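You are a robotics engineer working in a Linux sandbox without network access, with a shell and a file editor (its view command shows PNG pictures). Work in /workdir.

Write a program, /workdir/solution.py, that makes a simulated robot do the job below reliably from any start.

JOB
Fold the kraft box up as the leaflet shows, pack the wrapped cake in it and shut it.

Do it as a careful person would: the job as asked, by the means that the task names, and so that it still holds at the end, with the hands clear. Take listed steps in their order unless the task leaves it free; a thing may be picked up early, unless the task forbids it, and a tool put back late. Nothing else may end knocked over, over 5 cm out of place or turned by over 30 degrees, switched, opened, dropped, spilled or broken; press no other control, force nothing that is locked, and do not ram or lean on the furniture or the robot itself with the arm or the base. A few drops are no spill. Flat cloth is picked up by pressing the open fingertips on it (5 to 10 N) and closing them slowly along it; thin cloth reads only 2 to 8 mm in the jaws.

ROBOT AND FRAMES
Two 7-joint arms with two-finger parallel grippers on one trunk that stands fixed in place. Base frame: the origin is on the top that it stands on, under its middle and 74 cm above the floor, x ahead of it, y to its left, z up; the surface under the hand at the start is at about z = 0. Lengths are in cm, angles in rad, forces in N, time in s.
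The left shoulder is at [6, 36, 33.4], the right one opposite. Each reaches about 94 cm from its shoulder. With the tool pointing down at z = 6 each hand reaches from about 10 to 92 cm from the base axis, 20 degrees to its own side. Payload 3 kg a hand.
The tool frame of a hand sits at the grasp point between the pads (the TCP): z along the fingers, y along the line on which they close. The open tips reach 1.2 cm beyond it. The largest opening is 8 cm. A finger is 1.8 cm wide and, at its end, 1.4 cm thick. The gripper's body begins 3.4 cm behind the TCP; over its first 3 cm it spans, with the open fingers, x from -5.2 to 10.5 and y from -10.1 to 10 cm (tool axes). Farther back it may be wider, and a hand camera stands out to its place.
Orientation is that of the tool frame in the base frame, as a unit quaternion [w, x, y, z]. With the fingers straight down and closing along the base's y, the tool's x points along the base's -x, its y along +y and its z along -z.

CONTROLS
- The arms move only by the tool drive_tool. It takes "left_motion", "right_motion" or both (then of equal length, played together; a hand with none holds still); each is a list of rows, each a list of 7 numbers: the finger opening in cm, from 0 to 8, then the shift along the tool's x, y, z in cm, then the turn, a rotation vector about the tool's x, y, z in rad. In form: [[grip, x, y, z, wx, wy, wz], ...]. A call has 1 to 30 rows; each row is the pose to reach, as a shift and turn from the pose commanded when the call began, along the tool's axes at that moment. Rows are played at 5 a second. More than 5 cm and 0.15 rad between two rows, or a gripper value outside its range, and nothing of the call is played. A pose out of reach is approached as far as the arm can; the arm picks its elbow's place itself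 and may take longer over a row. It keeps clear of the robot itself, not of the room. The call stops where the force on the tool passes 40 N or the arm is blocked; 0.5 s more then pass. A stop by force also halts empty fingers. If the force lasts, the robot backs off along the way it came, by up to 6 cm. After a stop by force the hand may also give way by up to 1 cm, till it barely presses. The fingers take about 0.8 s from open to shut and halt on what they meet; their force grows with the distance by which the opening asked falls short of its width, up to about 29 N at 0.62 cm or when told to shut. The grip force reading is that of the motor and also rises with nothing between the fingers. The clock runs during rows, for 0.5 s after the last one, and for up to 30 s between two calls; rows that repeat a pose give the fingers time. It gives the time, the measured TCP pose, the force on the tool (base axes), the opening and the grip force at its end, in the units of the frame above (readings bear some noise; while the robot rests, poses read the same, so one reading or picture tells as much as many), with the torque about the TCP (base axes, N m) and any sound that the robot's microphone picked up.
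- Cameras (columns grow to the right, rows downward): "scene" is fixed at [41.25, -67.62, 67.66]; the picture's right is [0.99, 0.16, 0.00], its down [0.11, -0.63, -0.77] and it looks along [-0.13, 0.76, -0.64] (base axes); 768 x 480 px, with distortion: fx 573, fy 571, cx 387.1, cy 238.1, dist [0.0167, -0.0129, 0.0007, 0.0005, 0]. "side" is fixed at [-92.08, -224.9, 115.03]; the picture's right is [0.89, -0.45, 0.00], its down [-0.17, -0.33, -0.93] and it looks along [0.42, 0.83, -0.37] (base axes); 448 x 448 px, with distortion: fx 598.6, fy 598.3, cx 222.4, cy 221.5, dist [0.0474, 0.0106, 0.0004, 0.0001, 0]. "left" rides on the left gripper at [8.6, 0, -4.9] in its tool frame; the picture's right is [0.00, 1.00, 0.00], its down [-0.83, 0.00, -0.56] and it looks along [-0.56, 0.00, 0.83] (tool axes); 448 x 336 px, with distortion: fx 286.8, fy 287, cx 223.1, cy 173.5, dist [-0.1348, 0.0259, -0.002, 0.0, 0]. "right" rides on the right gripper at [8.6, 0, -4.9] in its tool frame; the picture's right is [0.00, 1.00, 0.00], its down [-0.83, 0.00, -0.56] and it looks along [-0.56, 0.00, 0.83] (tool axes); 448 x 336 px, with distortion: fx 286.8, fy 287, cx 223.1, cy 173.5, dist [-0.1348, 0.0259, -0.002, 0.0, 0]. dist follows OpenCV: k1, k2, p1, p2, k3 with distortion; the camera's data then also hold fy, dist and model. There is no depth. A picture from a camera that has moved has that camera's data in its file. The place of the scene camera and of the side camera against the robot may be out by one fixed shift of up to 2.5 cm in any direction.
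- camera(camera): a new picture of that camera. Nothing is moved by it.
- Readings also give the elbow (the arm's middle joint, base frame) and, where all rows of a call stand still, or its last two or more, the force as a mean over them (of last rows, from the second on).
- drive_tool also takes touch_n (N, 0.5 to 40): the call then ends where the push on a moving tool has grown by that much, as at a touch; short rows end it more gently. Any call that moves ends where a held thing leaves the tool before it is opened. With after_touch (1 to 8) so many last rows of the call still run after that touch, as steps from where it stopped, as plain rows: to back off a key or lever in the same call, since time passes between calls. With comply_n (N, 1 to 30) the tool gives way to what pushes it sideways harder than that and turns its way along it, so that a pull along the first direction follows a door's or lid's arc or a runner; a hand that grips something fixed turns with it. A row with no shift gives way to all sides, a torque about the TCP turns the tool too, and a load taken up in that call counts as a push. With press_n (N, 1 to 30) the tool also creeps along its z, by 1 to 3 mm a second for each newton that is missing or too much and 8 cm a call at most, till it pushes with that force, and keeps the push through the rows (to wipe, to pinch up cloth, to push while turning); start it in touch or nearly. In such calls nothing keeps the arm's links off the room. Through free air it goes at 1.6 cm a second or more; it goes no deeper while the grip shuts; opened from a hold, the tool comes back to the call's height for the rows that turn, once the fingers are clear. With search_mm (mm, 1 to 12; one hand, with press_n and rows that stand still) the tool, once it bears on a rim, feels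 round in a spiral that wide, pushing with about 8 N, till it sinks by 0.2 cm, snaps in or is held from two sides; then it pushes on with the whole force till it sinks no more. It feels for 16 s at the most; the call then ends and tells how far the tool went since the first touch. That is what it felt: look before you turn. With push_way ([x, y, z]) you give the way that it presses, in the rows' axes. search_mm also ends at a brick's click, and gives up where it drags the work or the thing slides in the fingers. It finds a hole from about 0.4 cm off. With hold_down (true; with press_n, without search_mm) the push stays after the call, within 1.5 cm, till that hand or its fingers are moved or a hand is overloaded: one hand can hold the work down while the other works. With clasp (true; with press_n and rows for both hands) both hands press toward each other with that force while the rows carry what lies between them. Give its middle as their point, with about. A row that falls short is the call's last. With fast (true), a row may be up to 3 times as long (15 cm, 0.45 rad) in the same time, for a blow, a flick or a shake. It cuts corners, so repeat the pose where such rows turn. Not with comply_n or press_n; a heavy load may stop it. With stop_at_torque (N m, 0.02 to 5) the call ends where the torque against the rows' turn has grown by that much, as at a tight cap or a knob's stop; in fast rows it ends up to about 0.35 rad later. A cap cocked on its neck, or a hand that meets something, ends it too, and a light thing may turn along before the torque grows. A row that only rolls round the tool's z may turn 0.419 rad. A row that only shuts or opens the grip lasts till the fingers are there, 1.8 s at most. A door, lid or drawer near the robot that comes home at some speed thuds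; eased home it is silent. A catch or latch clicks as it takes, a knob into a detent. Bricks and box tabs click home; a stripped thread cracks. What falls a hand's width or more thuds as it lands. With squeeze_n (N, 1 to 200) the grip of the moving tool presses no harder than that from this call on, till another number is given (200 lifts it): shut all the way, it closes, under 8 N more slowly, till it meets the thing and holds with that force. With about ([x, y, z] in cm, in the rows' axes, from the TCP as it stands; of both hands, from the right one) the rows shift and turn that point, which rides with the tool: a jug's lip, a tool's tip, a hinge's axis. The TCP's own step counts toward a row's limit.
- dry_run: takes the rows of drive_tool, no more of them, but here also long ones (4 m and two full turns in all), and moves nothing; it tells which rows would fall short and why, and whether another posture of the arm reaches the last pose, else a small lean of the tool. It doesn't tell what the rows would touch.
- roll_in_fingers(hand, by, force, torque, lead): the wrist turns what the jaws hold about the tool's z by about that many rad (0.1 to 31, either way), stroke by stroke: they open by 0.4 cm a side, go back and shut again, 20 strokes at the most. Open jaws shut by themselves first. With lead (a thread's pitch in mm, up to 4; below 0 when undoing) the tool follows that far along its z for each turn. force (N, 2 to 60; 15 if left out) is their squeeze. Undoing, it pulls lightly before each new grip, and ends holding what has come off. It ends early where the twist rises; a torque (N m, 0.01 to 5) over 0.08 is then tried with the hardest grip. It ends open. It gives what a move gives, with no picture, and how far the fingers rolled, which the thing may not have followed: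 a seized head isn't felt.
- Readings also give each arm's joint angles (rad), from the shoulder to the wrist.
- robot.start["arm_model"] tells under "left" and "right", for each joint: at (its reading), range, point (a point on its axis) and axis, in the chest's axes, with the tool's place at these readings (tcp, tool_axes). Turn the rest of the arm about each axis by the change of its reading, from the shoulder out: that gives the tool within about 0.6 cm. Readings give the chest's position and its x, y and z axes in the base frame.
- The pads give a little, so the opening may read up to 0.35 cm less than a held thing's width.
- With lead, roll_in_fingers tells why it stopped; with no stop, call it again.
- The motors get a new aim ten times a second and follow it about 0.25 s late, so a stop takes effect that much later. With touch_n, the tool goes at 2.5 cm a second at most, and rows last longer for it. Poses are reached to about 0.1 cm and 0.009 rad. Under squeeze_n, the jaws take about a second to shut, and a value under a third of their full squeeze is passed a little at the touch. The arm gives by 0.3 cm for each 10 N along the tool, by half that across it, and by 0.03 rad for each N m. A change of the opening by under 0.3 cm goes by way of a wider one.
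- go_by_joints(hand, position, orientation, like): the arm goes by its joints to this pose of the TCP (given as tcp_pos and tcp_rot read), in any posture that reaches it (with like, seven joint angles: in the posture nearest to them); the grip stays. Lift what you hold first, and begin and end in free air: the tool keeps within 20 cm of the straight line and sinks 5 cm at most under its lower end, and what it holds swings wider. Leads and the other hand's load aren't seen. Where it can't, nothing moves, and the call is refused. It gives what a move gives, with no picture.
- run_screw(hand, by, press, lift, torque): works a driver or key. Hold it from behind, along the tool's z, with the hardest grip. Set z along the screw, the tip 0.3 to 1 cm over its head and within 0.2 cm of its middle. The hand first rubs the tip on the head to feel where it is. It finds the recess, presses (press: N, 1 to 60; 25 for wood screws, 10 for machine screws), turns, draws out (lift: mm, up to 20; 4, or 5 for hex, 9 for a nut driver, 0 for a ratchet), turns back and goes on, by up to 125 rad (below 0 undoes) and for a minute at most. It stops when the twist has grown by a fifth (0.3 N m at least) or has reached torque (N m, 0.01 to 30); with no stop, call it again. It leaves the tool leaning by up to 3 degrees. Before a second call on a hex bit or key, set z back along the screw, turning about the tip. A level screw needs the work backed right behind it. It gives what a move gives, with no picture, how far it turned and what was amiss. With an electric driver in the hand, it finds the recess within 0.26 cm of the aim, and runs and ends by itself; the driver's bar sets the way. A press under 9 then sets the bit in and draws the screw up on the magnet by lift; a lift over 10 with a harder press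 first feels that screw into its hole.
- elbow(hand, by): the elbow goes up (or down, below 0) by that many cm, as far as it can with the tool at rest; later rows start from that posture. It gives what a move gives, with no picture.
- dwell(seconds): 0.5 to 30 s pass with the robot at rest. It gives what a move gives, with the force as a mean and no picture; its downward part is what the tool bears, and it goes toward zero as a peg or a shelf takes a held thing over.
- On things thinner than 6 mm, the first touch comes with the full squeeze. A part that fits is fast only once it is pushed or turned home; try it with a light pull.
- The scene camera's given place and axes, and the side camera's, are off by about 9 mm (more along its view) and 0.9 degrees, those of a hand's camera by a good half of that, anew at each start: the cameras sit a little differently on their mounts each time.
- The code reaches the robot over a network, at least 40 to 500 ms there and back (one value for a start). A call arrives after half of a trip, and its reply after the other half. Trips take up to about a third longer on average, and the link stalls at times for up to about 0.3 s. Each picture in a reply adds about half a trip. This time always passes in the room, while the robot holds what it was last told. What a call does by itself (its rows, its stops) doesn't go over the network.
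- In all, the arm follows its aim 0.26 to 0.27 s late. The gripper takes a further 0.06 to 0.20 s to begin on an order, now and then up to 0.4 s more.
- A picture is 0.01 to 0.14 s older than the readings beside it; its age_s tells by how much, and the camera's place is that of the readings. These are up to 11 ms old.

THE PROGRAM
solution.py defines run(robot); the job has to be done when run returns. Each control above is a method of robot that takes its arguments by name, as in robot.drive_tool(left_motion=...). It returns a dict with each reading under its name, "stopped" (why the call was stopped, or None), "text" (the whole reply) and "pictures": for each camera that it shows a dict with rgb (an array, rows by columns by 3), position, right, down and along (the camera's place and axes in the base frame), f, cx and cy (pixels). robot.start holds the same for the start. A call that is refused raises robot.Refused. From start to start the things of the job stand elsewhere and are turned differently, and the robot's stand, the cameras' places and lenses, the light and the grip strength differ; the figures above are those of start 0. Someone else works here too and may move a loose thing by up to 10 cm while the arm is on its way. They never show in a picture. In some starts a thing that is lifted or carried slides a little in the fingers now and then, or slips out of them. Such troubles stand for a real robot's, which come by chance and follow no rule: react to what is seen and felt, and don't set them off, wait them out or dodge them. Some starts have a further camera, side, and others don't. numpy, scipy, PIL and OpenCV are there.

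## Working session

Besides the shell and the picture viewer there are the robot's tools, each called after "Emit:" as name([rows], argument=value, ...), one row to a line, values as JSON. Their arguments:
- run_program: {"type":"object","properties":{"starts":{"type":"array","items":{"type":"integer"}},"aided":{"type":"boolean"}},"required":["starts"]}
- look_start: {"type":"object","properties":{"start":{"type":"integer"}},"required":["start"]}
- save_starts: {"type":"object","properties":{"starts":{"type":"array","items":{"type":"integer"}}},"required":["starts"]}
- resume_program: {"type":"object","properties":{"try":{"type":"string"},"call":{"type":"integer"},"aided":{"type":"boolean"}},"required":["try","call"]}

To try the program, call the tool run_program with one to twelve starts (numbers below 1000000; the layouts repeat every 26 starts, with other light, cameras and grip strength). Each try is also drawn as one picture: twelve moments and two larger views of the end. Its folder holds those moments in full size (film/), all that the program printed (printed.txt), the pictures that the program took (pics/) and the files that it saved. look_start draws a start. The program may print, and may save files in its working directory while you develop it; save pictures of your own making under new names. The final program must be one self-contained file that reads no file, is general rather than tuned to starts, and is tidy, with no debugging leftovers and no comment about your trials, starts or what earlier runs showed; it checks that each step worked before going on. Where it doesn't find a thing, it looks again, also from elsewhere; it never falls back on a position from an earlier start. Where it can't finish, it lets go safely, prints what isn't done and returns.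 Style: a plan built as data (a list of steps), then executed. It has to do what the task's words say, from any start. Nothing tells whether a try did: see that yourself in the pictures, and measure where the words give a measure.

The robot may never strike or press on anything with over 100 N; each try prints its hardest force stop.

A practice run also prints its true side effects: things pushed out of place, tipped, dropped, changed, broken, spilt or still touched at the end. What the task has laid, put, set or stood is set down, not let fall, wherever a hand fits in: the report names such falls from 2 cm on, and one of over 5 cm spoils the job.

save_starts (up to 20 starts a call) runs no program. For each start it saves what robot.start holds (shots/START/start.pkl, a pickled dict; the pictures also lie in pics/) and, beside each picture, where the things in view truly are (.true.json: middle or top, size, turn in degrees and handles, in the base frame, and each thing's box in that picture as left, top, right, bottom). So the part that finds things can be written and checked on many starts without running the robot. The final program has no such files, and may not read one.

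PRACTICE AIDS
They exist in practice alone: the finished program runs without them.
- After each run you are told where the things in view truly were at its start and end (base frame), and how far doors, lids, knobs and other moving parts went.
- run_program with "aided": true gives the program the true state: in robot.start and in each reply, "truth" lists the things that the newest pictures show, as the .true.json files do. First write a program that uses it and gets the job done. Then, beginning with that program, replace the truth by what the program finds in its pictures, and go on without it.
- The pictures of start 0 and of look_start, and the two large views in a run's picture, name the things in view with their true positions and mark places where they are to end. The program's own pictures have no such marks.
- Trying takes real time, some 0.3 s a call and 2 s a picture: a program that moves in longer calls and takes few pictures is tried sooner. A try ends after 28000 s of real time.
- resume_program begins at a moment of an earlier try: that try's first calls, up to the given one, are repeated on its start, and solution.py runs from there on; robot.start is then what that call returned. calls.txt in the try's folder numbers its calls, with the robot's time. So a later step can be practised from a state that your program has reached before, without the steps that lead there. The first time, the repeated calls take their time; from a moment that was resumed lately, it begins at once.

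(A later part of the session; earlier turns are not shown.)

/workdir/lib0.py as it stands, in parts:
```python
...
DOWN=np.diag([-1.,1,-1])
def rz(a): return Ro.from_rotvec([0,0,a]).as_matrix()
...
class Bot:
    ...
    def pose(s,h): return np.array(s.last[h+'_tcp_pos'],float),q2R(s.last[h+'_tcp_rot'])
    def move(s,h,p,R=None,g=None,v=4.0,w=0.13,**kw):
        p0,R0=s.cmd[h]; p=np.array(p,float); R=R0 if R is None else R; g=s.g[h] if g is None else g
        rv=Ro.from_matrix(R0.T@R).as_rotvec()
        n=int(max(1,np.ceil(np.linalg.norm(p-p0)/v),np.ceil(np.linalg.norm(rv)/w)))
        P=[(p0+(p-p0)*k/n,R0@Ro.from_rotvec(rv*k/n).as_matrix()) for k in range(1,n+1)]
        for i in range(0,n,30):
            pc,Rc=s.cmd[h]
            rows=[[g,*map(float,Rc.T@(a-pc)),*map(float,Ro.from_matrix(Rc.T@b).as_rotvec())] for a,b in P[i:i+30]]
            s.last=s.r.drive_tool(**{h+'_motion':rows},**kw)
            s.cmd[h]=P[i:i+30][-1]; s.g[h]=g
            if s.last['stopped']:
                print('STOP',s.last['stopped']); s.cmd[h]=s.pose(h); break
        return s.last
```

View /tmp/a.png

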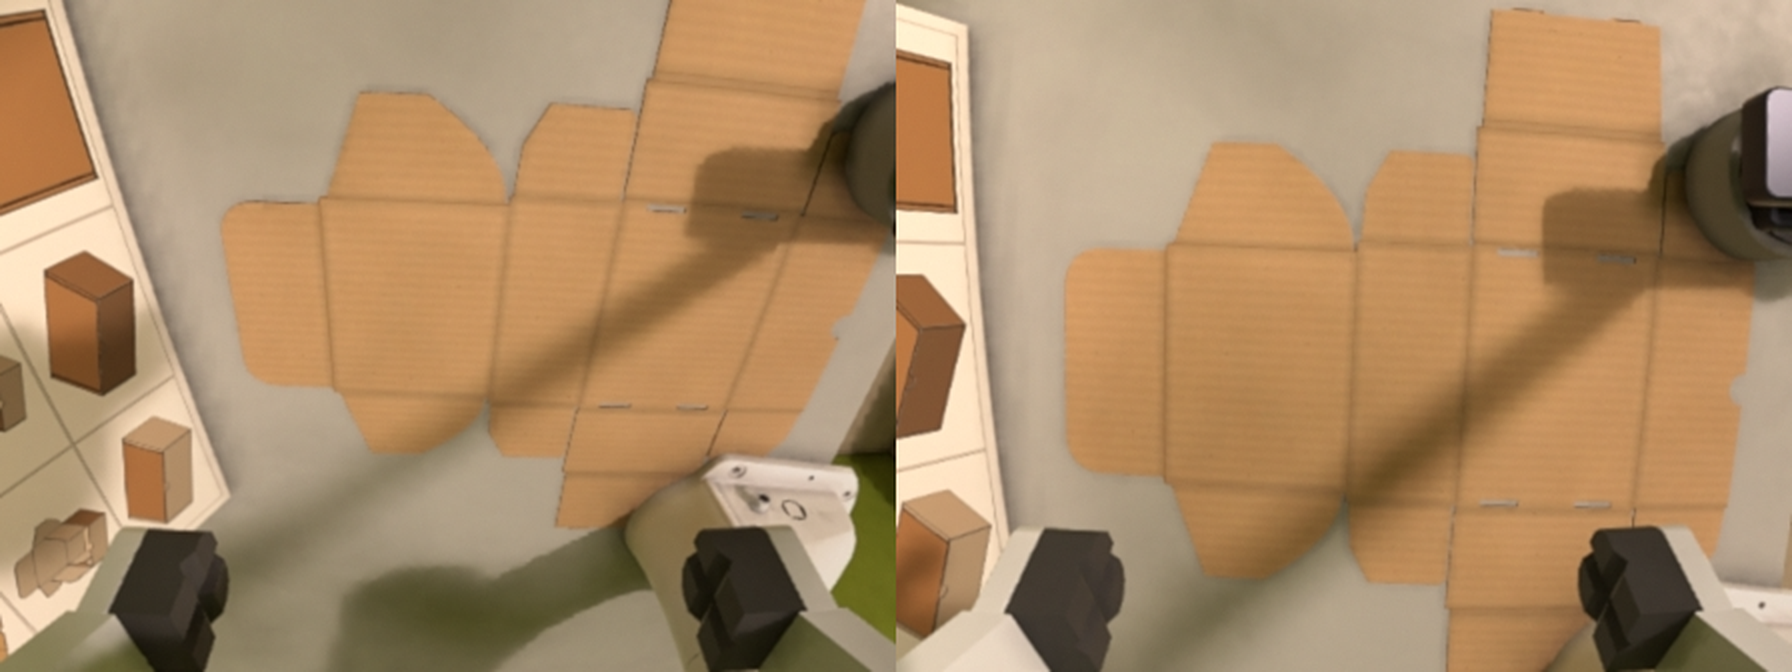

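```bash
cd /workdir
cat >> lib0.py <<'E'
def truth(robot,cams=('scene',),show=True):
    t={}
    for c in cams:
        r=robot.camera(camera=c)
        tr=r['truth']
        for x in (tr['things'] if isinstance(tr,dict) else tr): t[x['name']]=x
    if show:
        print('  T',[(n.replace('kraft box ',''),x['now']) for n,x in t.items() if 'now' in x], [(n,x['centre'],x['yaw'],x['tilt']) for n,x in t.items() if n=='kraft box'])
    return t
def rep(b,h,tag=''):
    l=b.last; print(tag,h,l[h+'_tcp_pos'],'F',l[h+'_contact_force'],'w',l[h+'_gripper_width'],'t',l['time_s'],l['stopped'] or '')
E
cat lib0.py > solution.py; cat >> solution.py <<'E'
def run(robot):
    b=Bot(robot)
    print(type(robot.start['truth']), len(robot.start['truth']))
    b.move('right',[40,-7,28])
    b.move('left',[40,40,30])
    b.move('right',[20,10,10],rz(0.8)@DOWN)
    r=b.move('right',[20,10,2.5])
    r=b.move('right',[20,10,0.5],v=0.2,touch_n=3); print(r['text'])
    p=b.cmd['right'][0]
    r=b.move('right',p+[4,-13,0],v=1,press_n=8); print(r['text'])
    print(r.keys())
    t=truth(robot,('scene','right','side','left'))
    b.cmd['right']=b.pose('right'); p=b.cmd['right'][0]
    r=b.move('right',p+[0,0,10]); rep(b,'right')
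    b.move('right',[20,-30,20],rz(0)@DOWN)
    b.move('left',[20,5,15],rz(-1.57)@DOWN,g=0); rep(b,'left')
    t=truth(robot,('scene','right','side','left'))
E
```

```text
(no output)
```

Emit:
run_program(starts=[0], aided=true)

```text
start 0: the program ran to its end; ended at 20 s after 17 calls; force stops 0; side effects: none; picture: runs/004_start0/film.png
truly, at the start (base frame, cm): kraft box middle [13.4, 13.0, 0.1], turned -93.0 degrees; wrapped cake middle [21.4, -25.2, 2.7], turned 12.0 degrees; kraft box inside top [13.8, 13.0, 0.2], turned -93.0 degrees; box leaflet middle [60.4, 10.8, 13.3], turned -88.0 degrees; kraft box tuck flap middle [41.9, 11.6, 0.1], turned to -0.0 degrees (shut 90.0, open 0.0); kraft box right lid wing middle [32.2, 1.5, 0.1], turned to 0.0 degrees (shut 90.0, open 0.0); kraft box left lid wing middle [33.2, 22.5, 0.1], turned to 0.0 degrees (shut 90.0, open 0.0); kraft box lid middle [32.6, 12.0, 0.1], turned to -0.0 degrees (shut 90.0, open 0.0); kraft box right back ear middle [22.3, 1.4, 0.1], turned to 0.0 degrees (shut 90.0, open 0.0); kraft box left back ear middle [23.4, 23.6, 0.1], turned to 0.0 degrees (shut 90.0, open 0.0)
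truly, at the end (base frame, cm): kraft box middle [17.3, 6.0, 0.1], turned -101.0 degrees; wrapped cake middle [21.4, -26.9, 2.7], turned 15.0 degrees; kraft box inside top [17.7, 5.9, 0.2], turned -101.0 degrees; kraft box back wall middle [26.9, 4.2, 0.1], turned to -0.0 degrees (shut 90.0, open 0.0); kraft box right inner wall middle [13.6, -13.5, 0.1], turned to 0.2 degrees (shut 90.0, open 0.0); kraft box right back ear middle [24.6, -6.7, 0.1], turned to 0.0 degrees (shut 90.0, open 0.0); kraft box right wall top middle [14.3, -9.7, 0.1], turned to 0.2 degrees (shut 90.0, open 0.0); cake tray middle [21.4, -27.0, 0.6], turned 15.0 degrees; kraft box right outer wall middle [15.0, -6.0, 0.1], turned to 0.0 degrees (shut 90.0, open 0.0); kraft box front wall middle [7.8, 7.8, 0.1], turned to 0.1 degrees (shut 90.0, open 0.0); kraft box left outer wall middle [19.6, 18.0, 0.1], turned to -0.0 degrees (shut 90.0, open 0.0); kraft box left back ear middle [28.8, 15.1, 0.1], turned to 0.3 degrees (shut 90.0, open 0.0); kraft box right lid wing middle [34.4, -8.0, 0.1], turned to 0.2 degrees (shut 90.0, open 0.0); kraft box right front ear middle [5.9, -3.1, 0.1], turned to 0.1 degrees (shut 90.0, open 0.0); kraft box lid middle [36.3, 2.3, 0.1], turned to 0.0 degrees (shut 90.0, open 0.0); kraft box left wall top middle [20.4, 21.7, 0.1], turned to 0.0 degrees (shut 90.0, open 0.0)
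truly, parts that move: kraft box tuck flap turns from 90 (shut) to 0 (open) degrees: -0 at the start, -0 to -0 on the way, 0 at the end; kraft box right lid wing turns from 90 (shut) to 0 (open) degrees: 0 at the start, 0 to 0.2 on the way, 0.2 at the end; kraft box left lid wing turns from 90 (shut) to 0 (open) degrees: 0 at the start, 0 to 0.2 on the way, 0.2 at the end; kraft box lid turns from 90 (shut) to 0 (open) degrees: -0 at the start, -0 to -0 on the way, 0 at the end; kraft box right back ear turns from 90 (shut) to 0 (open) degrees: 0 at the start, 0 to 0 on the way, 0 at the end; kraft box left back ear turns from 90 (shut) to 0 (open) degrees: 0 at the start, 0 to 0.3 on the way, 0.3 at the end; kraft box back wall turns from 90 (shut) to 0 (open) degrees: -0 at the start, -0 to -0 on the way, -0 at the end; kraft box right inner wall turns from 90 (shut) to 0 (open) degrees: 0 at the start, 0 to 0.2 on the way, 0.2 at the end
1
right_grip_force: 0.1
right_joint angles: [0.963, 0.51, 0.239, 2.395, -0.431, 0.274, 0.789]
right_elbow: [17.12, -16.73, 56.96]
right joints allow a turn about the tool's z of: [2.269, -4.887]
chest position: [0.0, -0.0, 33.4]
chest axes: [[1.0, 0.0, 0.0], [0.0, 1.0, 0.0], [0.0, 0.0, 1.0]]
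stopped in row 8 (right hand): the force on the tool changed by as much as was asked; the commanded pose now lies on the row's line, as far along as the tool got
time_s: 12.1
left_tcp_pos: [39.89, 40.01, 29.99]
left_tcp_rot: [0.0, 0.0, 1.0, 0.0]
left_contact_force: [0.5, -0.8, -0.7]
left_torque: [0.03, 0.02, 0.01]
left_gripper_width: 7.96
left_grip_force: 0.0
left_joint angles: [-0.042, -0.621, -0.075, 2.745, -0.052, 1.016, -0.075]
left_elbow: [-5.93, 36.09, 63.85]
right_tcp_pos: [24.03, -2.95, 1.42]
right_tcp_rot: [0.001, -0.39, 0.921, 0.0]
right_contact_force: [-0.5, 3.1, 7.9]
right_torque: [-0.07, -0.07, -0.03]
right_gripper_width: 7.96
right_grip_force: 0.1
right_joint angles: [0.84, 0.37, 0.106, 2.709, -0.545, 0.073, 0.681]
right_elbow: [18.12, -21.07, 59.87]
right joints allow a turn about the tool's z of: [2.618, -4.887]
chest position: [0.0, -0.0, 33.4]
chest axes: [[1.0, 0.0, 0.0001], [0.0, 1.0, 0.0], [-0.0001, 0.0, 1.0]]
dict_keys(['stopped', 'text', 'time_s', 'left_tcp_pos', 'left_tcp_rot', 'left_contact_force', 'left_torque', 'left_gripper_width', 'left_grip_force', 'left_joint angles', 'left_elbow', 'right_tcp_pos', 'right_tcp_rot', 'right_contact_force', 'right_torque', 'right_gripper_width', 'right_grip_force', 'right_joint angles', 'right_elbow', "right joints allow a turn about the tool's z of", 'chest position', 'chest axes', 'truth', 'pictures'])
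  T [('right back ear', -0.0), ('back wall', -0.0), ('right outer wall', 0.1), ('right lid wing', 0.2), ('right wall top', 0.2), ('lid', 0.0), ('right inner wall', 0.2), ('right front ear', 0.1), ('left back ear', 0.3), ('front wall', 0.1), ('left lid wing', 0.2), ('left outer wall', -0.0), ('tuck flap', 0.0)] [('kraft box', [17.3, 6.0, 0.1], -101.0, 0)]
 right [23.99, -3.22, 11.09] F [-0.2, -1.2, -0.8] w 8.03 t 13.8 
 left [19.9, 4.93, 15.06] F [-0.2, 0.1, -0.4] w 0.01 t 19.8 
  T [('back wall', -0.0), ('right inner wall', 0.2), ('right back ear', 0.0), ('right wall top', 0.2), ('right outer wall', 0.0), ('front wall', 0.1), ('left outer wall', -0.0), ('left back ear', 0.3), ('right lid wing', 0.2), ('right front ear', 0.1), ('lid', 0.0), ('left wall top', 0.0)] [('kraft box', [17.3, 6.0, 0.1], -101.0, 0)]
```

View /workdir/runs/004_start0/film.png

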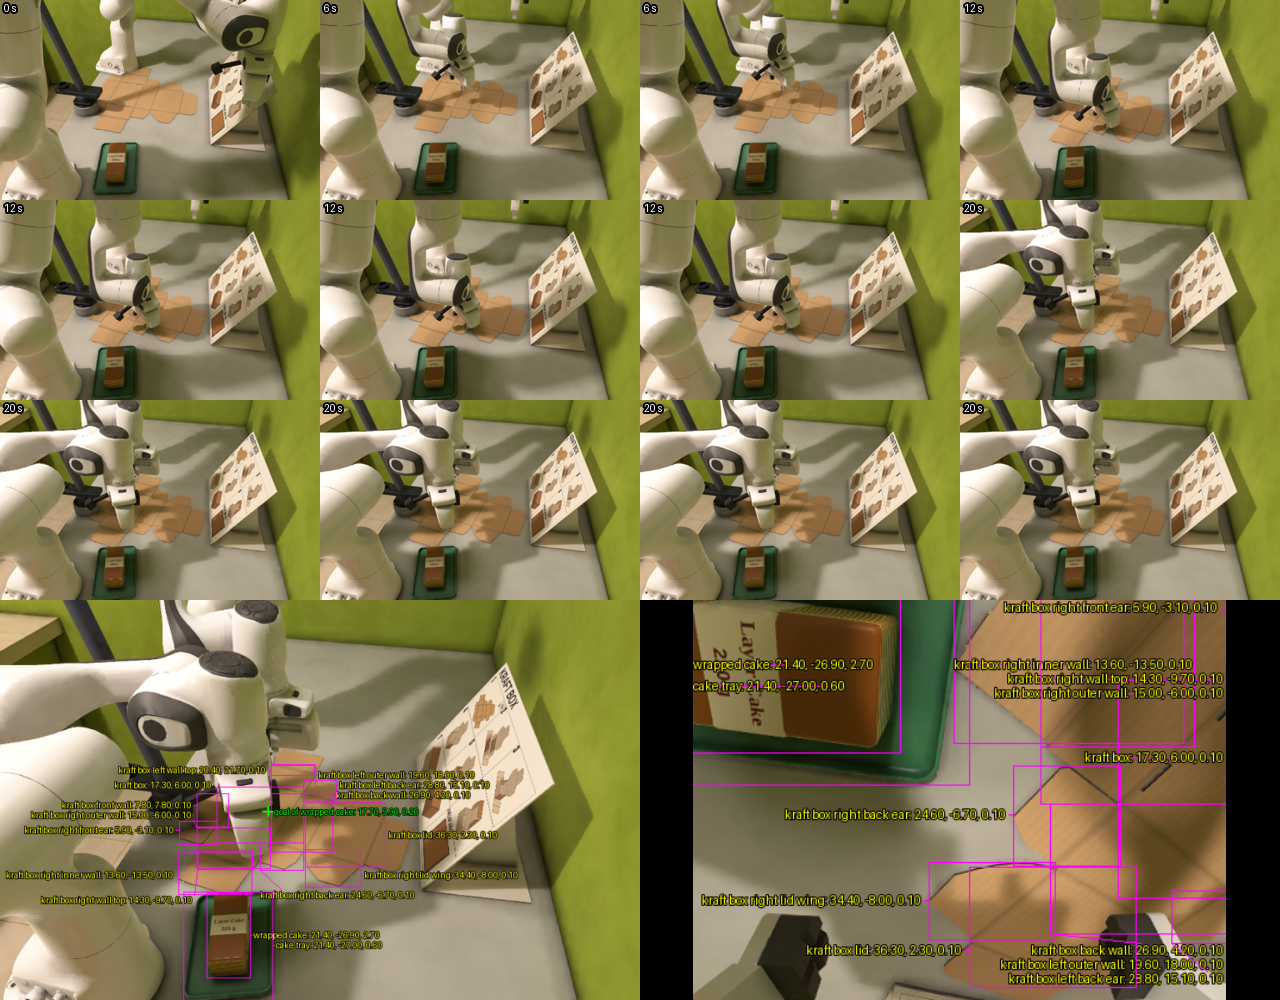

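```bash
cd /workdir; grep -E "right_tcp_pos|right_contact|STOP" runs/004_start0/printed.txt; ls runs/004_start0/pics | tr '\n' ' '
```

```text
STOP stopped in row 8 (right hand): the force on the tool changed by as much as was asked; the commanded pose now lies on the row's line, as far along as the tool got
right_tcp_pos: [20.03, 9.99, 1.44]
right_contact_force: [-0.6, -0.6, 2.1]
right_tcp_pos: [24.03, -2.95, 1.42]
right_contact_force: [-0.5, 3.1, 7.9]
dict_keys(['stopped', 'text', 'time_s', 'left_tcp_pos', 'left_tcp_rot', 'left_contact_force', 'left_torque', 'left_gripper_width', 'left_grip_force', 'left_joint angles', 'left_elbow', 'right_tcp_pos', 'right_tcp_rot', 'right_contact_force', 'right_torque', 'right_gripper_width', 'right_grip_force', 'right_joint angles', 'right_elbow', "right joints allow a turn about the tool's z of", 'chest position', 'chest axes', 'truth', 'pictures'])
000_left.json 000_left.png 000_right.json 000_right.png 000_scene.json 000_scene.png 000_side.json 000_side.png 009_scene.json 009_scene.png 010_right.json 010_right.png 011_side.json 011_side.png 012_left.json 012_left.png 017_scene.json 017_scene.png 018_right.json 018_right.png 019_side.json 019_side.png 020_left.json 020_left.png 
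```

```bash
cd /workdir; cat >> lib0.py <<'E'
def path(b,h,P,g=None,**kw):
    """P: list of (p,R) one per row"""
    g=b.g[h] if g is None else g
    for i in range(0,len(P),30):
        pc,Rc=b.cmd[h]
        rows=[[g,*map(float,Rc.T@(a-pc)),*map(float,Ro.from_matrix(Rc.T@c).as_rotvec())] for a,c in P[i:i+30]]
        b.last=b.r.drive_tool(**{h+'_motion':rows},**kw)
        b.cmd[h]=P[i:i+30][-1]; b.g[h]=g
        if b.last['stopped']:
            print('STOP',b.last['stopped'][:150]); b.cmd[h]=b.pose(h); break
def tool(z,x):
    z=np.array(z,float);z/=np.linalg.norm(z);x=np.array(x,float);x=x-z*(x@z);x/=np.linalg.norm(x)
    return np.c_[x,np.cross(z,x),z]
E
cat lib0.py > solution.py; cat >> solution.py <<'E'
def run(robot):
    b=Bot(robot)
    c=np.array([18.1,8.8,0]); B=rz(np.radians(-58.6))
    W=lambda u,v,z:c+B@np.array([u,v,z])
    b.move('right',[45,-20,28])
    b.move('left',[40,25,28])
    RL=B@tool([0,0,-1],[-1,0,0])
    b.move('left',W(0,2,8),RL,g=0)
    b.move('left',W(0,2,2));b.move('left',W(0,2,1),v=0.2,touch_n=3); rep(b,'left')
    b.move('left',b.cmd['left'][0],press_n=12,hold_down=True); rep(b,'left')
    RR=B@tool([0,0,-1],[1,0,0])
    b.move('right',W(26,0,8),RR,g=0)
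    b.move('right',W(26,0,2));b.move('right',W(26,0,0.5),v=0.1,touch_n=2); rep(b,'right')
    z0=b.pose('right')[0][2]
    b.move('right',W(26,0,z0+0.03)); rep(b,'right')
    b.move('right',W(23,0,z0+0.03),v=0.1,touch_n=3); rep(b,'right')
    q=B.T@(b.pose('right')[0]-c); print(q)
    truth(robot,('scene',))
    L=q[0]-0.9-8.58
    P=[(W(8.58+0.9+L*np.cos(a)-0.05,0,z0+L*np.sin(a)),RR) for a in np.arange(1,16)*0.02]
    path(b,'right',P); rep(b,'right')
    truth(robot,('scene',))
    p=B.T@(b.cmd['right'][0]-c)
    b.move('right',W(p[0]-2,0,p[2]-1),v=0.5); rep(b,'right')
    truth(robot,('scene',))
E
```

```text
(no output)
```

Emit:
run_program(starts=[9], aided=true)

```text
start 9: the program ran to its end; ended at 30 s after 16 calls; force stops 0; side effects: kraft is still touched; picture: runs/005_start9/film.png
truly, at the start (base frame, cm): kraft box middle [18.1, 8.8, 0.1], turned -59.0 degrees; wrapped cake middle [21.5, -27.0, 2.7], turned -89.0 degrees; kraft box inside top [18.4, 9.1, 0.2], turned -59.0 degrees; kraft box tuck flap middle [42.5, 23.7, 0.1], turned to -0.0 degrees (shut 90.0, open 0.0); kraft box lid middle [34.5, 18.9, 0.1], turned to -0.0 degrees (shut 90.0, open 0.0); box leaflet middle [59.7, 2.7, 13.3], turned -99.0 degrees; kraft box right lid wing middle [40.1, 9.9, 0.1], turned to 0.0 degrees (shut 90.0, open 0.0); kraft box left lid wing middle [29.2, 27.9, 0.1], turned to 0.0 degrees (shut 90.0, open 0.0); kraft box back wall middle [26.4, 13.9, 0.1], turned to -0.0 degrees (shut 90.0, open 0.0); kraft box right back ear middle [32.0, 4.3, 0.1], turned to 0.0 degrees (shut 90.0, open 0.0); kraft box left back ear middle [20.5, 23.3, 0.1], turned to 0.0 degrees (shut 90.0, open 0.0); kraft box right inner wall middle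 [28.4, -8.1, 0.1], turned to 0.0 degrees (shut 90.0, open 0.0); cake tray middle [21.5, -27.0, 0.6], turned -89.0 degrees; kraft box right wall top middle [26.4, -4.9, 0.1], turned to 0.0 degrees (shut 90.0, open 0.0)
truly, at the end (base frame, cm): kraft box middle [18.1, 8.8, 0.1], turned -59.0 degrees; wrapped cake middle [21.5, -27.0, 2.7], turned -89.0 degrees; kraft box inside top [18.4, 9.0, 0.2], turned -59.0 degrees; kraft box right inner wall middle [28.4, -8.1, 0.1], turned to -0.0 degrees (shut 90.0, open 0.0); kraft box back wall middle [26.4, 13.9, 0.1], turned to 0.0 degrees (shut 90.0, open 0.0); kraft box right wall top middle [26.4, -4.9, 0.1], turned to -0.0 degrees (shut 90.0, open 0.0); kraft box right outer wall middle [24.4, -1.6, 0.1], turned to 0.0 degrees (shut 90.0, open 0.0); kraft box front wall middle [9.8, 3.8, 0.1], turned to 0.0 degrees (shut 90.0, open 0.0); kraft box right back ear middle [32.0, 4.3, 0.1], turned to 0.0 degrees (shut 90.0, open 0.0); kraft box right front ear middle [15.7, -5.6, 0.1], turned to 0.0 degrees (shut 90.0, open 0.0); kraft box left front ear middle [4.2, 13.3, 0.1], turned to 0.0 degrees (shut 90.0, open 0.0); kraft box lid middle [34.6, 18.8, 0.1], turned to -0.0 degrees (shut 90.0, open 0.0); cake tray middle [21.5, -27.0, 0.6], turned -89.0 degrees; kraft box left inner wall middle [7.8, 25.7, 0.1], turned to -0.0 degrees (shut 90.0, open 0.0); kraft box left lid wing middle [29.2, 27.9, 0.1], turned to 0.0 degrees (shut 90.0, open 0.0); kraft box right lid wing middle [40.1, 9.9, 0.1], turned to 0.0 degrees (shut 90.0, open 0.0)
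truly, parts that move: kraft box tuck flap turns from 90 (shut) to 0 (open) degrees: -0 at the start, -0 to -0 on the way, -0 at the end; kraft box lid turns from 90 (shut) to 0 (open) degrees: -0 at the start, -0 to -0 on the way, -0 at the end; kraft box right lid wing turns from 90 (shut) to 0 (open) degrees: 0 at the start, 0 to 0 on the way, 0 at the end; kraft box left lid wing turns from 90 (shut) to 0 (open) degrees: 0 at the start, 0 to 0 on the way, 0 at the end; kraft box back wall turns from 90 (shut) to 0 (open) degrees: -0 at the start, -0 to -0 on the way, 0 at the end; kraft box right back ear turns from 90 (shut) to 0 (open) degrees: 0 at the start, 0 to 0 on the way, 0 at the end; kraft box left back ear turns from 90 (shut) to 0 (open) degrees: 0 at the start, 0 to 0 on the way, 0 at the end; kraft box right inner wall turns from 90 (shut) to 0 (open) degrees: 0 at the start, 0 to 0 on the way, -0 at the end
STOP stopped in row 5 (left hand): the force on the tool changed by as much as was asked; the commanded pose now lies on the row's line, as far along as the tool got
 left [19.79, 9.94, 1.44] F [0.1, -0.1, 1.2] w 0.0 t 10.0 stopped in row 5 (left hand): the force on the tool changed by as much as was asked; the commanded pose now lies on the row's line, as far along as the tool got
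 left [19.8, 9.93, 1.43] F [-2.1, 2.7, 9.9] w 0.0 t 11.1 
STOP stopped in row 9 (right hand): the force on the tool changed by as much as was asked; the commanded pose now lies on the row's line, as far along as the tool got
 right [31.53, -13.48, 1.23] F [-0.5, 0.1, 0.2] w 0.0 t 19.2 stopped in row 9 (right hand): the force on the tool changed by as much as was asked; the commanded pose now lies on the row's line, as far along as the tool got
 right [31.61, -13.35, 1.25] F [0.2, -0.4, 0.1] w 0.0 t 20.2 
STOP stopped in row 10 (right hand): the force on the tool changed by as much as was asked; the commanded pose now lies on the row's line, as far along as the tool got
 right [31.28, -12.79, 1.25] F [0.0, -0.5, 0.7] w 0.0 t 23.0 stopped in row 10 (right hand): the force on the tool changed by as much as was asked; the commanded pose now lies on the row's line, as far along as the tool got
[2.52950687e+01 1.20155665e-03 1.25000000e+00]
  T [('right inner wall', -0.0), ('back wall', 0.0), ('right wall top', -0.0), ('front wall', 0.0), ('right outer wall', 0.0), ('right back ear', 0.0), ('left front ear', 0.0), ('right front ear', 0.0), ('lid', -0.0), ('left inner wall', -0.0), ('left lid wing', 0.0), ('right lid wing', 0.0)] [('kraft box', [18.1, 8.8, 0.1], -59.0, 0)]
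 right [30.84, -12.04, 5.93] F [-0.4, 0.3, 0.2] w 0.0 t 27.3 
  T [('right inner wall', -0.0), ('back wall', 0.0), ('right wall top', -0.0), ('front wall', 0.0), ('right outer wall', 0.0), ('right back ear', 0.0), ('left front ear', 0.0), ('right front ear', 0.0), ('lid', -0.0), ('left inner wall', -0.0), ('left lid wing', 0.0), ('right lid wing', 0.0)] [('kraft box', [18.1, 8.8, 0.1], -59.0, 0)]
 right [29.72, -10.44, 4.96] F [-0.2, -0.1, 0.2] w 0.0 t 29.6 
  T [('right inner wall', -0.0), ('back wall', 0.0), ('right wall top', -0.0), ('right outer wall', 0.0), ('front wall', 0.0), ('right back ear', 0.0), ('right front ear', 0.0), ('left front ear', 0.0), ('lid', -0.0), ('left inner wall', -0.0), ('left lid wing', 0.0), ('right lid wing', 0.0)] [('kraft box', [18.1, 8.8, 0.1], -59.0, 0)]
```

```bash
cd /workdir; python3 - <<'E'
s=open('lib0.py').read()
s=s.replace("""print('STOP',s.last['stopped']); s.cmd[h]=s.pose(h); break""","""print('STOP',s.last['stopped'][:60]); q=s.pose(h)[0]; d=(p-p0)/max(1e-9,np.linalg.norm(p-p0)); s.cmd[h]=(p0+d*((q-p0)@d),R); break""")
s=s.replace("l['stopped'] or '')","'')").replace("(n.replace('kraft box ',''),x['now']) for n,x in t.items() if 'now' in x]","(n.replace('kraft box ',''),x['now']) for n,x in t.items() if abs(x.get('now',0))>0.5]")
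open('lib0.py','w').write(s)
E
cat lib0.py > solution.py; cat >> solution.py <<'E'
def run(robot):
    b=Bot(robot)
    c=np.array([18.1,8.8,0]); B=rz(np.radians(-58.6))
    W=lambda u,v,z:c+B@np.array([u,v,z])
    b.move('right',[45,-20,28])
    b.move('left',[40,25,28])
    RL=B@tool([0,0,-1],[-1,0,0])
    b.move('left',W(0,2,8),RL,g=0)
    b.move('left',W(0,2,2));b.move('left',W(0,2,1),v=0.2,touch_n=3); rep(b,'left')
    b.move('left',b.cmd['left'][0],press_n=15,hold_down=True); rep(b,'left')
    RR=B@tool([0,0,-1],[1,0,0])
    b.move('right',W(25,0,8),RR,g=0)
    b.move('right',W(25,0,2))
    z0=1.29
    b.move('right',W(25,0,z0),v=0.2); rep(b,'right')
    for u in np.arange(24.8,23.5,-0.1):
        b.move('right',W(u,0,z0)); b.last=robot.dwell(seconds=0.5)
        F=B.T@b.last['right_contact_force']
        print(round(u,2),np.round(B.T@(b.pose('right')[0]-c),2),F.round(1))
        if F[0]>3: break
    L=u-0.9-8.58
    for k in range(3):
        P=[(W(8.58+0.9+L*np.cos(a),0,z0+L*np.sin(a)),RR) for a in (np.arange(1,6)+5*k)*0.02]
        path(b,'right',P); b.last=robot.dwell(seconds=0.5); print(np.round(B.T@(b.pose('right')[0]-c),2),(B.T@b.last['right_contact_force']).round(1))
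        truth(robot,('scene',))
    p=B.T@(b.cmd['right'][0]-c)
    b.move('right',W(p[0]-2,0,p[2]-1),v=0.5); rep(b,'right')
    truth(robot,('scene',))
E
```

```text
(no output)
```

Emit:
run_program(starts=[9], aided=true)

```text
start 9: the program ran to its end; ended at 53 s after 38 calls; force stops 0; side effects: kraft is still touched; picture: runs/006_start9/film.png
truly, at the start (base frame, cm): kraft box middle [18.1, 8.8, 0.1], turned -59.0 degrees; wrapped cake middle [21.5, -27.0, 2.7], turned -89.0 degrees; kraft box inside top [18.4, 9.1, 0.2], turned -59.0 degrees; kraft box tuck flap middle [42.5, 23.7, 0.1], turned to -0.0 degrees (shut 90.0, open 0.0); kraft box lid middle [34.5, 18.9, 0.1], turned to -0.0 degrees (shut 90.0, open 0.0); box leaflet middle [59.7, 2.7, 13.3], turned -99.0 degrees; kraft box right lid wing middle [40.1, 9.9, 0.1], turned to 0.0 degrees (shut 90.0, open 0.0); kraft box left lid wing middle [29.2, 27.9, 0.1], turned to 0.0 degrees (shut 90.0, open 0.0); kraft box back wall middle [26.4, 13.9, 0.1], turned to -0.0 degrees (shut 90.0, open 0.0); kraft box right back ear middle [32.0, 4.3, 0.1], turned to 0.0 degrees (shut 90.0, open 0.0); kraft box left back ear middle [20.5, 23.3, 0.1], turned to 0.0 degrees (shut 90.0, open 0.0); kraft box right inner wall middle [28.4, -8.1, 0.1], turned to 0.0 degrees (shut 90.0, open 0.0); cake tray middle [21.5, -27.0, 0.6], turned -89.0 degrees; kraft box right wall top middle [26.4, -4.9, 0.1], turned to 0.0 degrees (shut 90.0, open 0.0)
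truly, at the end (base frame, cm): kraft box middle [18.1, 8.9, 0.1], turned -59.0 degrees; wrapped cake middle [21.5, -27.0, 2.7], turned -89.0 degrees; kraft box inside top [18.4, 9.1, 0.2], turned -59.0 degrees; kraft box right inner wall middle [28.4, -8.1, 0.2], turned to 0.6 degrees (shut 90.0, open 0.0); kraft box right wall top middle [26.4, -4.8, 0.1], turned to 0.4 degrees (shut 90.0, open 0.0); kraft box back wall middle [26.4, 13.9, 0.1], turned to 0.0 degrees (shut 90.0, open 0.0); kraft box right outer wall middle [24.4, -1.6, 0.1], turned to 0.0 degrees (shut 90.0, open 0.0); kraft box front wall middle [9.8, 3.8, 0.1], turned to 0.0 degrees (shut 90.0, open 0.0); kraft box right back ear middle [32.0, 4.4, 0.1], turned to 0.0 degrees (shut 90.0, open 0.0); kraft box right front ear middle [15.7, -5.6, 0.1], turned to 0.0 degrees (shut 90.0, open 0.0); kraft box left front ear middle [4.2, 13.4, 0.1], turned to 0.0 degrees (shut 90.0, open 0.0); kraft box lid middle [34.6, 18.9, 0.1], turned to -0.0 degrees (shut 90.0, open 0.0); cake tray middle [21.5, -27.0, 0.6], turned -89.0 degrees; kraft box left inner wall middle [7.8, 25.8, 0.1], turned to -0.0 degrees (shut 90.0, open 0.0); kraft box right lid wing middle [40.1, 10.0, 0.1], turned to 0.0 degrees (shut 90.0, open 0.0); kraft box left lid wing middle [29.2, 27.9, 0.1], turned to 0.0 degrees (shut 90.0, open 0.0)
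truly, parts that move: kraft box tuck flap turns from 90 (shut) to 0 (open) degrees: -0 at the start, -0 to -0 on the way, -0 at the end; kraft box lid turns from 90 (shut) to 0 (open) degrees: -0 at the start, -0 to -0 on the way, -0 at the end; kraft box right lid wing turns from 90 (shut) to 0 (open) degrees: 0 at the start, 0 to 0 on the way, 0 at the end; kraft box left lid wing turns from 90 (shut) to 0 (open) degrees: 0 at the start, 0 to 0 on the way, 0 at the end; kraft box back wall turns from 90 (shut) to 0 (open) degrees: -0 at the start, -0 to -0 on the way, 0 at the end; kraft box right back ear turns from 90 (shut) to 0 (open) degrees: 0 at the start, 0 to 0 on the way, 0 at the end; kraft box left back ear turns from 90 (shut) to 0 (open) degrees: 0 at the start, 0 to 0 on the way, 0 at the end; kraft box right inner wall turns from 90 (shut) to 0 (open) degrees: 0 at the start, 0 to 3.9 on the way, 0.6 at the end
STOP stopped in row 5 (left hand): the force on the tool changed 
 left [19.81, 9.89, 1.42] F [-0.1, 0.1, 0.9] w 0.0 t 10.0 
 left [19.81, 9.89, 1.41] F [-2.4, 0.0, 14.7] w 0.0 t 11.0 
 right [30.97, -12.61, 1.25] F [0.3, -0.6, -0.5] w 0.0 t 18.4 
24.8 [24.76 -0.15  1.22] [-0.7  0.4  0.9]
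24.7 [24.68 -0.13  1.25] [-0.2 -0.7 -0.3]
24.6 [24.54 -0.16  1.25] [-1.   0.4  0.3]
24.5 [24.54 -0.16  1.25] [-0.1 -0.1 -0.8]
24.4 [24.4  -0.19  1.26] [-0.1  0.4 -0.5]
24.3 [24.31 -0.16  1.23] [0.3 0.7 0.2]
24.2 [24.19 -0.19  1.25] [0.3 0.3 0.8]
24.1 [24.16 -0.15  1.25] [2.5 0.2 0.1]
24.0 [24.15 -0.18  1.24] [ 5.2  0.6 -0.4]
[24.01 -0.03  2.72] [ 2.5 -0.3  0. ]
  T [('right inner wall', 3.9), ('right wall top', 4.0), ('right outer wall', 1.6)] [('kraft box', [18.1, 8.9, 0.1], -59.0, 0)]
[23.7  -0.07  4.15] [ 0.3 -0.2 -0.2]
  T [('right inner wall', 0.6)] [('kraft box', [18.1, 8.9, 0.1], -59.0, 0)]
[23.38 -0.12  5.54] [ 0.2  0.2 -0.2]
  T [('right inner wall', 0.6)] [('kraft box', [18.1, 8.9, 0.1], -59.0, 0)]
 right [29.12, -9.58, 4.61] F [-0.2, -0.1, 1.1] w 0.0 t 52.0 
  T [('right inner wall', 0.6)] [('kraft box', [18.1, 8.9, 0.1], -59.0, 0)]
```

```bash
cd /workdir; cat lib0.py > solution.py; cat >> solution.py <<'E'
def run(robot):
    b=Bot(robot)
    c=np.array([18.1,8.8,0]); B=rz(np.radians(-58.6))
    W=lambda u,v,z:c+B@np.array([u,v,z])
    def st(tag):
        b.last=robot.dwell(seconds=0.5); print(tag,np.round(B.T@(b.pose('right')[0]-c),2),(B.T@b.last['right_contact_force']).round(1),end='')
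        t=truth(robot,('right',),False)
        if 'kraft box right lid wing' not in t: t=truth(robot,('scene',),False)
        print(' wing',t.get('kraft box right lid wing',{}).get('now'),'lid',t.get('kraft box lid',{}).get('now'))
    b.move('right',[45,-20,28])
    b.move('left',[40,25,28])
    RL=B@tool([0,0,-1],[-1,0,0])
    b.move('left',W(-6,19,8),RL,g=0)
    b.move('left',W(-6,19,2));b.move('left',W(-6,19,1),v=0.2,touch_n=3); rep(b,'left')
    b.move('left',b.cmd['left'][0],press_n=20,hold_down=True); rep(b,'left')
    RR=B@tool([0,0,-1],[1,0,0])
    v=21.5
    b.move('right',W(15,v,8),RR,g=0)
    b.move('right',W(15,v,2))
    z0=1.31
    b.move('right',W(15,v,z0),v=0.2); rep(b,'right')
    b.move('right',W(13,v,z0),v=0.15,touch_n=3); st('touch')
    u=(B.T@(b.cmd['right'][0]-c))[0]
    L=u-0.9-7.75; print('L',L)
    P=[(W(7.75+0.9+L*np.cos(a),v,z0+L*np.sin(a)),RR) for a in np.arange(1,11)*0.05]
    path(b,'right',P,press_n=4,push_way=[-1,0,0]); st('arc')
    b.cmd['right']=(b.pose('right')[0],RR)
    p=B.T@(b.cmd['right'][0]-c)
    b.move('right',W(p[0]-1,v,p[2]),v=0.25); st('in')
    def corner(a,r=3.5): a=np.radians(a); return W(7.75+0.9+r*np.cos(a),v,1.3+r*np.sin(a))
    for ang in (60,90,120,150,170):
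        path(b,'right',[(corner(a),RR) for a in np.linspace(45,ang,12)]); st('fold%d'%ang)
        path(b,'right',[(corner(a),RR) for a in np.linspace(ang,60,8)])
        b.move('right',W(15,v,2.5),v=1);st('  rel')
        if ang==90:
            robot.dwell(seconds=20); st('  rel+20')
        b.move('right',corner(45),v=0.5)
    b.move('right',W(15,v,2.5),v=1);robot.dwell(seconds=30);st('  rel+30')
E
```

```text
(no output)
```

Emit:
run_program(starts=[9], aided=true)

```text
start 9: the program ran to its end; ended at 155 s after 65 calls; force stops 0; side effects: kraft lid is still touched; picture: runs/007_start9/film.png
truly, at the start (base frame, cm): kraft box middle [18.1, 8.8, 0.1], turned -59.0 degrees; wrapped cake middle [21.5, -27.0, 2.7], turned -89.0 degrees; kraft box inside top [18.4, 9.1, 0.2], turned -59.0 degrees; kraft box tuck flap middle [42.5, 23.7, 0.1], turned to -0.0 degrees (shut 90.0, open 0.0); kraft box lid middle [34.5, 18.9, 0.1], turned to -0.0 degrees (shut 90.0, open 0.0); box leaflet middle [59.7, 2.7, 13.3], turned -99.0 degrees; kraft box right lid wing middle [40.1, 9.9, 0.1], turned to 0.0 degrees (shut 90.0, open 0.0); kraft box left lid wing middle [29.2, 27.9, 0.1], turned to 0.0 degrees (shut 90.0, open 0.0); kraft box back wall middle [26.4, 13.9, 0.1], turned to -0.0 degrees (shut 90.0, open 0.0); kraft box right back ear middle [32.0, 4.3, 0.1], turned to 0.0 degrees (shut 90.0, open 0.0); kraft box left back ear middle [20.5, 23.3, 0.1], turned to 0.0 degrees (shut 90.0, open 0.0); kraft box right inner wall middle [28.4, -8.1, 0.1], turned to 0.0 degrees (shut 90.0, open 0.0); cake tray middle [21.5, -27.0, 0.6], turned -89.0 degrees; kraft box right wall top middle [26.4, -4.9, 0.1], turned to 0.0 degrees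 (shut 90.0, open 0.0)
truly, at the end (base frame, cm): kraft box middle [18.1, 8.9, 0.1], turned -59.0 degrees; wrapped cake middle [21.5, -27.0, 2.7], turned -89.0 degrees; kraft box inside top [18.4, 9.1, 0.2], turned -59.0 degrees; kraft box left lid wing middle [29.2, 27.9, 0.1], turned to 0.4 degrees (shut 90.0, open 0.0); kraft box lid middle [34.6, 18.9, 0.1], turned to 0.1 degrees (shut 90.0, open 0.0); kraft box right lid wing middle [40.1, 10.0, 0.1], turned to 0.0 degrees (shut 90.0, open 0.0); kraft box left back ear middle [20.5, 23.3, 0.1], turned to 0.2 degrees (shut 90.0, open 0.0); kraft box back wall middle [26.4, 13.9, 0.1], turned to -0.1 degrees (shut 90.0, open 0.0); kraft box tuck flap middle [42.5, 23.7, 0.1], turned to 0.1 degrees (shut 90.0, open 0.0); box leaflet middle [59.7, 2.7, 13.3], turned -99.0 degrees; kraft box right back ear middle [32.0, 4.4, 0.1], turned to -0.0 degrees (shut 90.0, open 0.0); kraft box left outer wall middle [11.8, 19.3, 0.1], turned to 0.0 degrees (shut 90.0, open 0.0); kraft box left wall top middle [9.8, 22.6, 0.1], turned to -0.0 degrees (shut 90.0, open 0.0); kraft box right inner wall middle [28.4, -8.0, 0.1], turned to -0.0 degrees (shut 90.0, open 0.0); kraft box right wall top middle [26.4, -4.8, 0.1], turned to -0.0 degrees (shut 90.0, open 0.0); kraft box right outer wall middle [24.4, -1.5, 0.1], turned to -0.1 degrees (shut 90.0, open 0.0)
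truly, parts that move: kraft box tuck flap turns from 90 (shut) to 0 (open) degrees: -0 at the start, -0 to 0.1 on the way, 0.1 at the end; kraft box lid turns from 90 (shut) to 0 (open) degrees: -0 at the start, -0 to 0.1 on the way, 0.1 at the end; kraft box right lid wing turns from 90 (shut) to 0 (open) degrees: 0 at the start, -0.1 to 0 on the way, 0 at the end; kraft box left lid wing turns from 90 (shut) to 0 (open) degrees: 0 at the start, 0 to 0.4 on the way, 0.4 at the end; kraft box back wall turns from 90 (shut) to 0 (open) degrees: -0 at the start, -0.1 to -0 on the way, -0.1 at the end; kraft box right back ear turns from 90 (shut) to 0 (open) degrees: 0 at the start, 0 to 0 on the way, -0 at the end; kraft box left back ear turns from 90 (shut) to 0 (open) degrees: 0 at the start, 0 to 0.2 on the way, 0.2 at the end; kraft box right inner wall turns from 90 (shut) to 0 (open) degrees: 0 at the start, 0 to 0 on the way, -0 at the end
STOP stopped in row 5 (left hand): the force on the tool changed 
 left [31.18, 23.87, 1.44] F [0.3, -0.4, 0.1] w 0.0 t 9.9 
 left [31.18, 23.87, 1.42] F [-2.6, -1.5, 16.8] w 0.0 t 11.0 
 right [44.09, 7.15, 1.42] F [-0.9, -0.8, 4.2] w 0.01 t 18.6 
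STOP stopped in row 2 (right hand): the force on the tool changed
touch [14.88 21.32  1.43] [-0.3 -1.9  3.8] wing -0.0 lid 0.1
L 6.227345713930726
arc [12.47 21.33  4.26] [ 0.7  0.  -0.3] wing -0.0 lid 0.1
in [11.52 21.53  4.24] [-0.7  0.2  0.2] wing -0.0 lid 0.1
fold60 [10.42 21.57  4.35] [-0.   0.5  0.3] wing -0.0 lid 0.1
  rel [14.93 21.57  2.52] [0.1 0.4 0.9] wing -0.0 lid 0.1
fold90 [ 9.11 21.48  4.8 ] [-0.9 -0.1  0.5] wing -0.0 lid 0.1
  rel [15.39 21.48  2.53] [-0.7 -1.   0. ] wing -0.0 lid 0.0
  rel+20 [15.39 21.48  2.53] [-0.2 -0.3  0.7] wing 0.0 lid 0.0
fold120 [ 9.15 21.47  4.74] [0.1 0.9 0.3] wing 0.0 lid 0.0
  rel [17.37 21.5   3.  ] [ 1.  -0.1 -1.1] wing 0.0 lid 0.0
fold150 [ 9.16 21.49  4.78] [ 0.3  0.4 -0.7] wing 0.0 lid 0.0
  rel [18.51 21.45  4.24] [ 0.6  0.2 -0.2] wing 0.0 lid 0.0
fold170 [ 9.16 21.63  4.81] [-0.2 -0.3  0.1] wing 0.0 lid 0.0
  rel [18.86 21.51  5.33] [ 0.4 -0.1  0.4] wing 0.0 lid 0.1
  rel+30 [18.78 21.6   5.37] [1.1 0.3 1.2] wing 0.0 lid 0.1
```

```bash
cd /workdir; cat > vis.py <<'E'
import numpy as np, cv2, json
from PIL import Image
def load(p):
    d=json.load(open(p+'.json')); d['rgb']=np.array(Image.open(p+'.png').convert('RGB')); return d
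def project(cam,P):
    P=np.asarray(P,float); X=(P-np.array(cam['position']))@np.array([cam['right'],cam['down'],cam['along']]).T
    z=np.maximum(X[...,2],1e-3); x=X[...,0]/z; y=X[...,1]/z; k1,k2,p1,p2,k3=cam['dist']; r2=np.minimum(x*x+y*y,2.5); k=1+k1*r2+k2*r2*r2+k3*r2**3
    xd=x*k+2*p1*x*y+p2*(r2+2*x*x); yd=y*k+p1*(r2+2*y*y)+2*p2*x*y
    return np.stack([cam['f']*xd+cam['cx'],cam['fy']*yd+cam['cy']],-1)
def ortho(cam,c,yaw,ur,vr,res=0.04,z=0.2):
    u=np.arange(ur[0],ur[1],res); v=np.arange(vr[1],vr[0],-res); U,V=np.meshgrid(u,v)
    P=np.stack([c[0]+U*np.cos(yaw)-V*np.sin(yaw),c[1]+U*np.sin(yaw)+V*np.cos(yaw),0*U+z],-1)
    m=project(cam,P).astype(np.float32)
    return cv2.remap(cam['rgb'],m[...,0],m[...,1],cv2.INTER_CUBIC)
E
python3 - <<'E'
from vis import *
cam=load('runs/003_start0/pics/022_right')
im=ortho(cam,(13.4,13.0),np.radians(-92.8),(-2,26),(-15,34),0.04)
for u in range(-2,26):
    x=int((u+2)/0.04); cv2.line(im,(x,0),(x,1300),(0,0,255) if u%5==0 else (120,120,255),1) if u%5==0 else [cv2.line(im,(x,y-3),(x,y+3),(0,0,255),1) for y in range(100,1300,125)]
for v in range(-15,34):
    y=int((34-v)/0.04)
    if v%5==0: cv2.line(im,(0,y),(800,y),(0,0,255),1); cv2.putText(im,str(v),(2,y-2),0,0.5,(0,0,0))
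    else: [cv2.line(im,(x-3,y),(x+3,y),(0,0,255),1) for x in range(50,800,125)]
f=np.array(Image.open('runs/007_start9/film/08_'+[n for n in __import__('os').listdir('runs/007_start9/film') if n.startswith('08_')][0][3:]).convert('RGB'))
W=np.zeros((im.shape[0],im.shape[1]+f.shape[1],3),np.uint8); W[:,:im.shape[1]]=im; W[:f.shape[0],im.shape[1]:]=f
Image.fromarray(W).save('/tmp/a.png')
E
```

```text
(no output)
```

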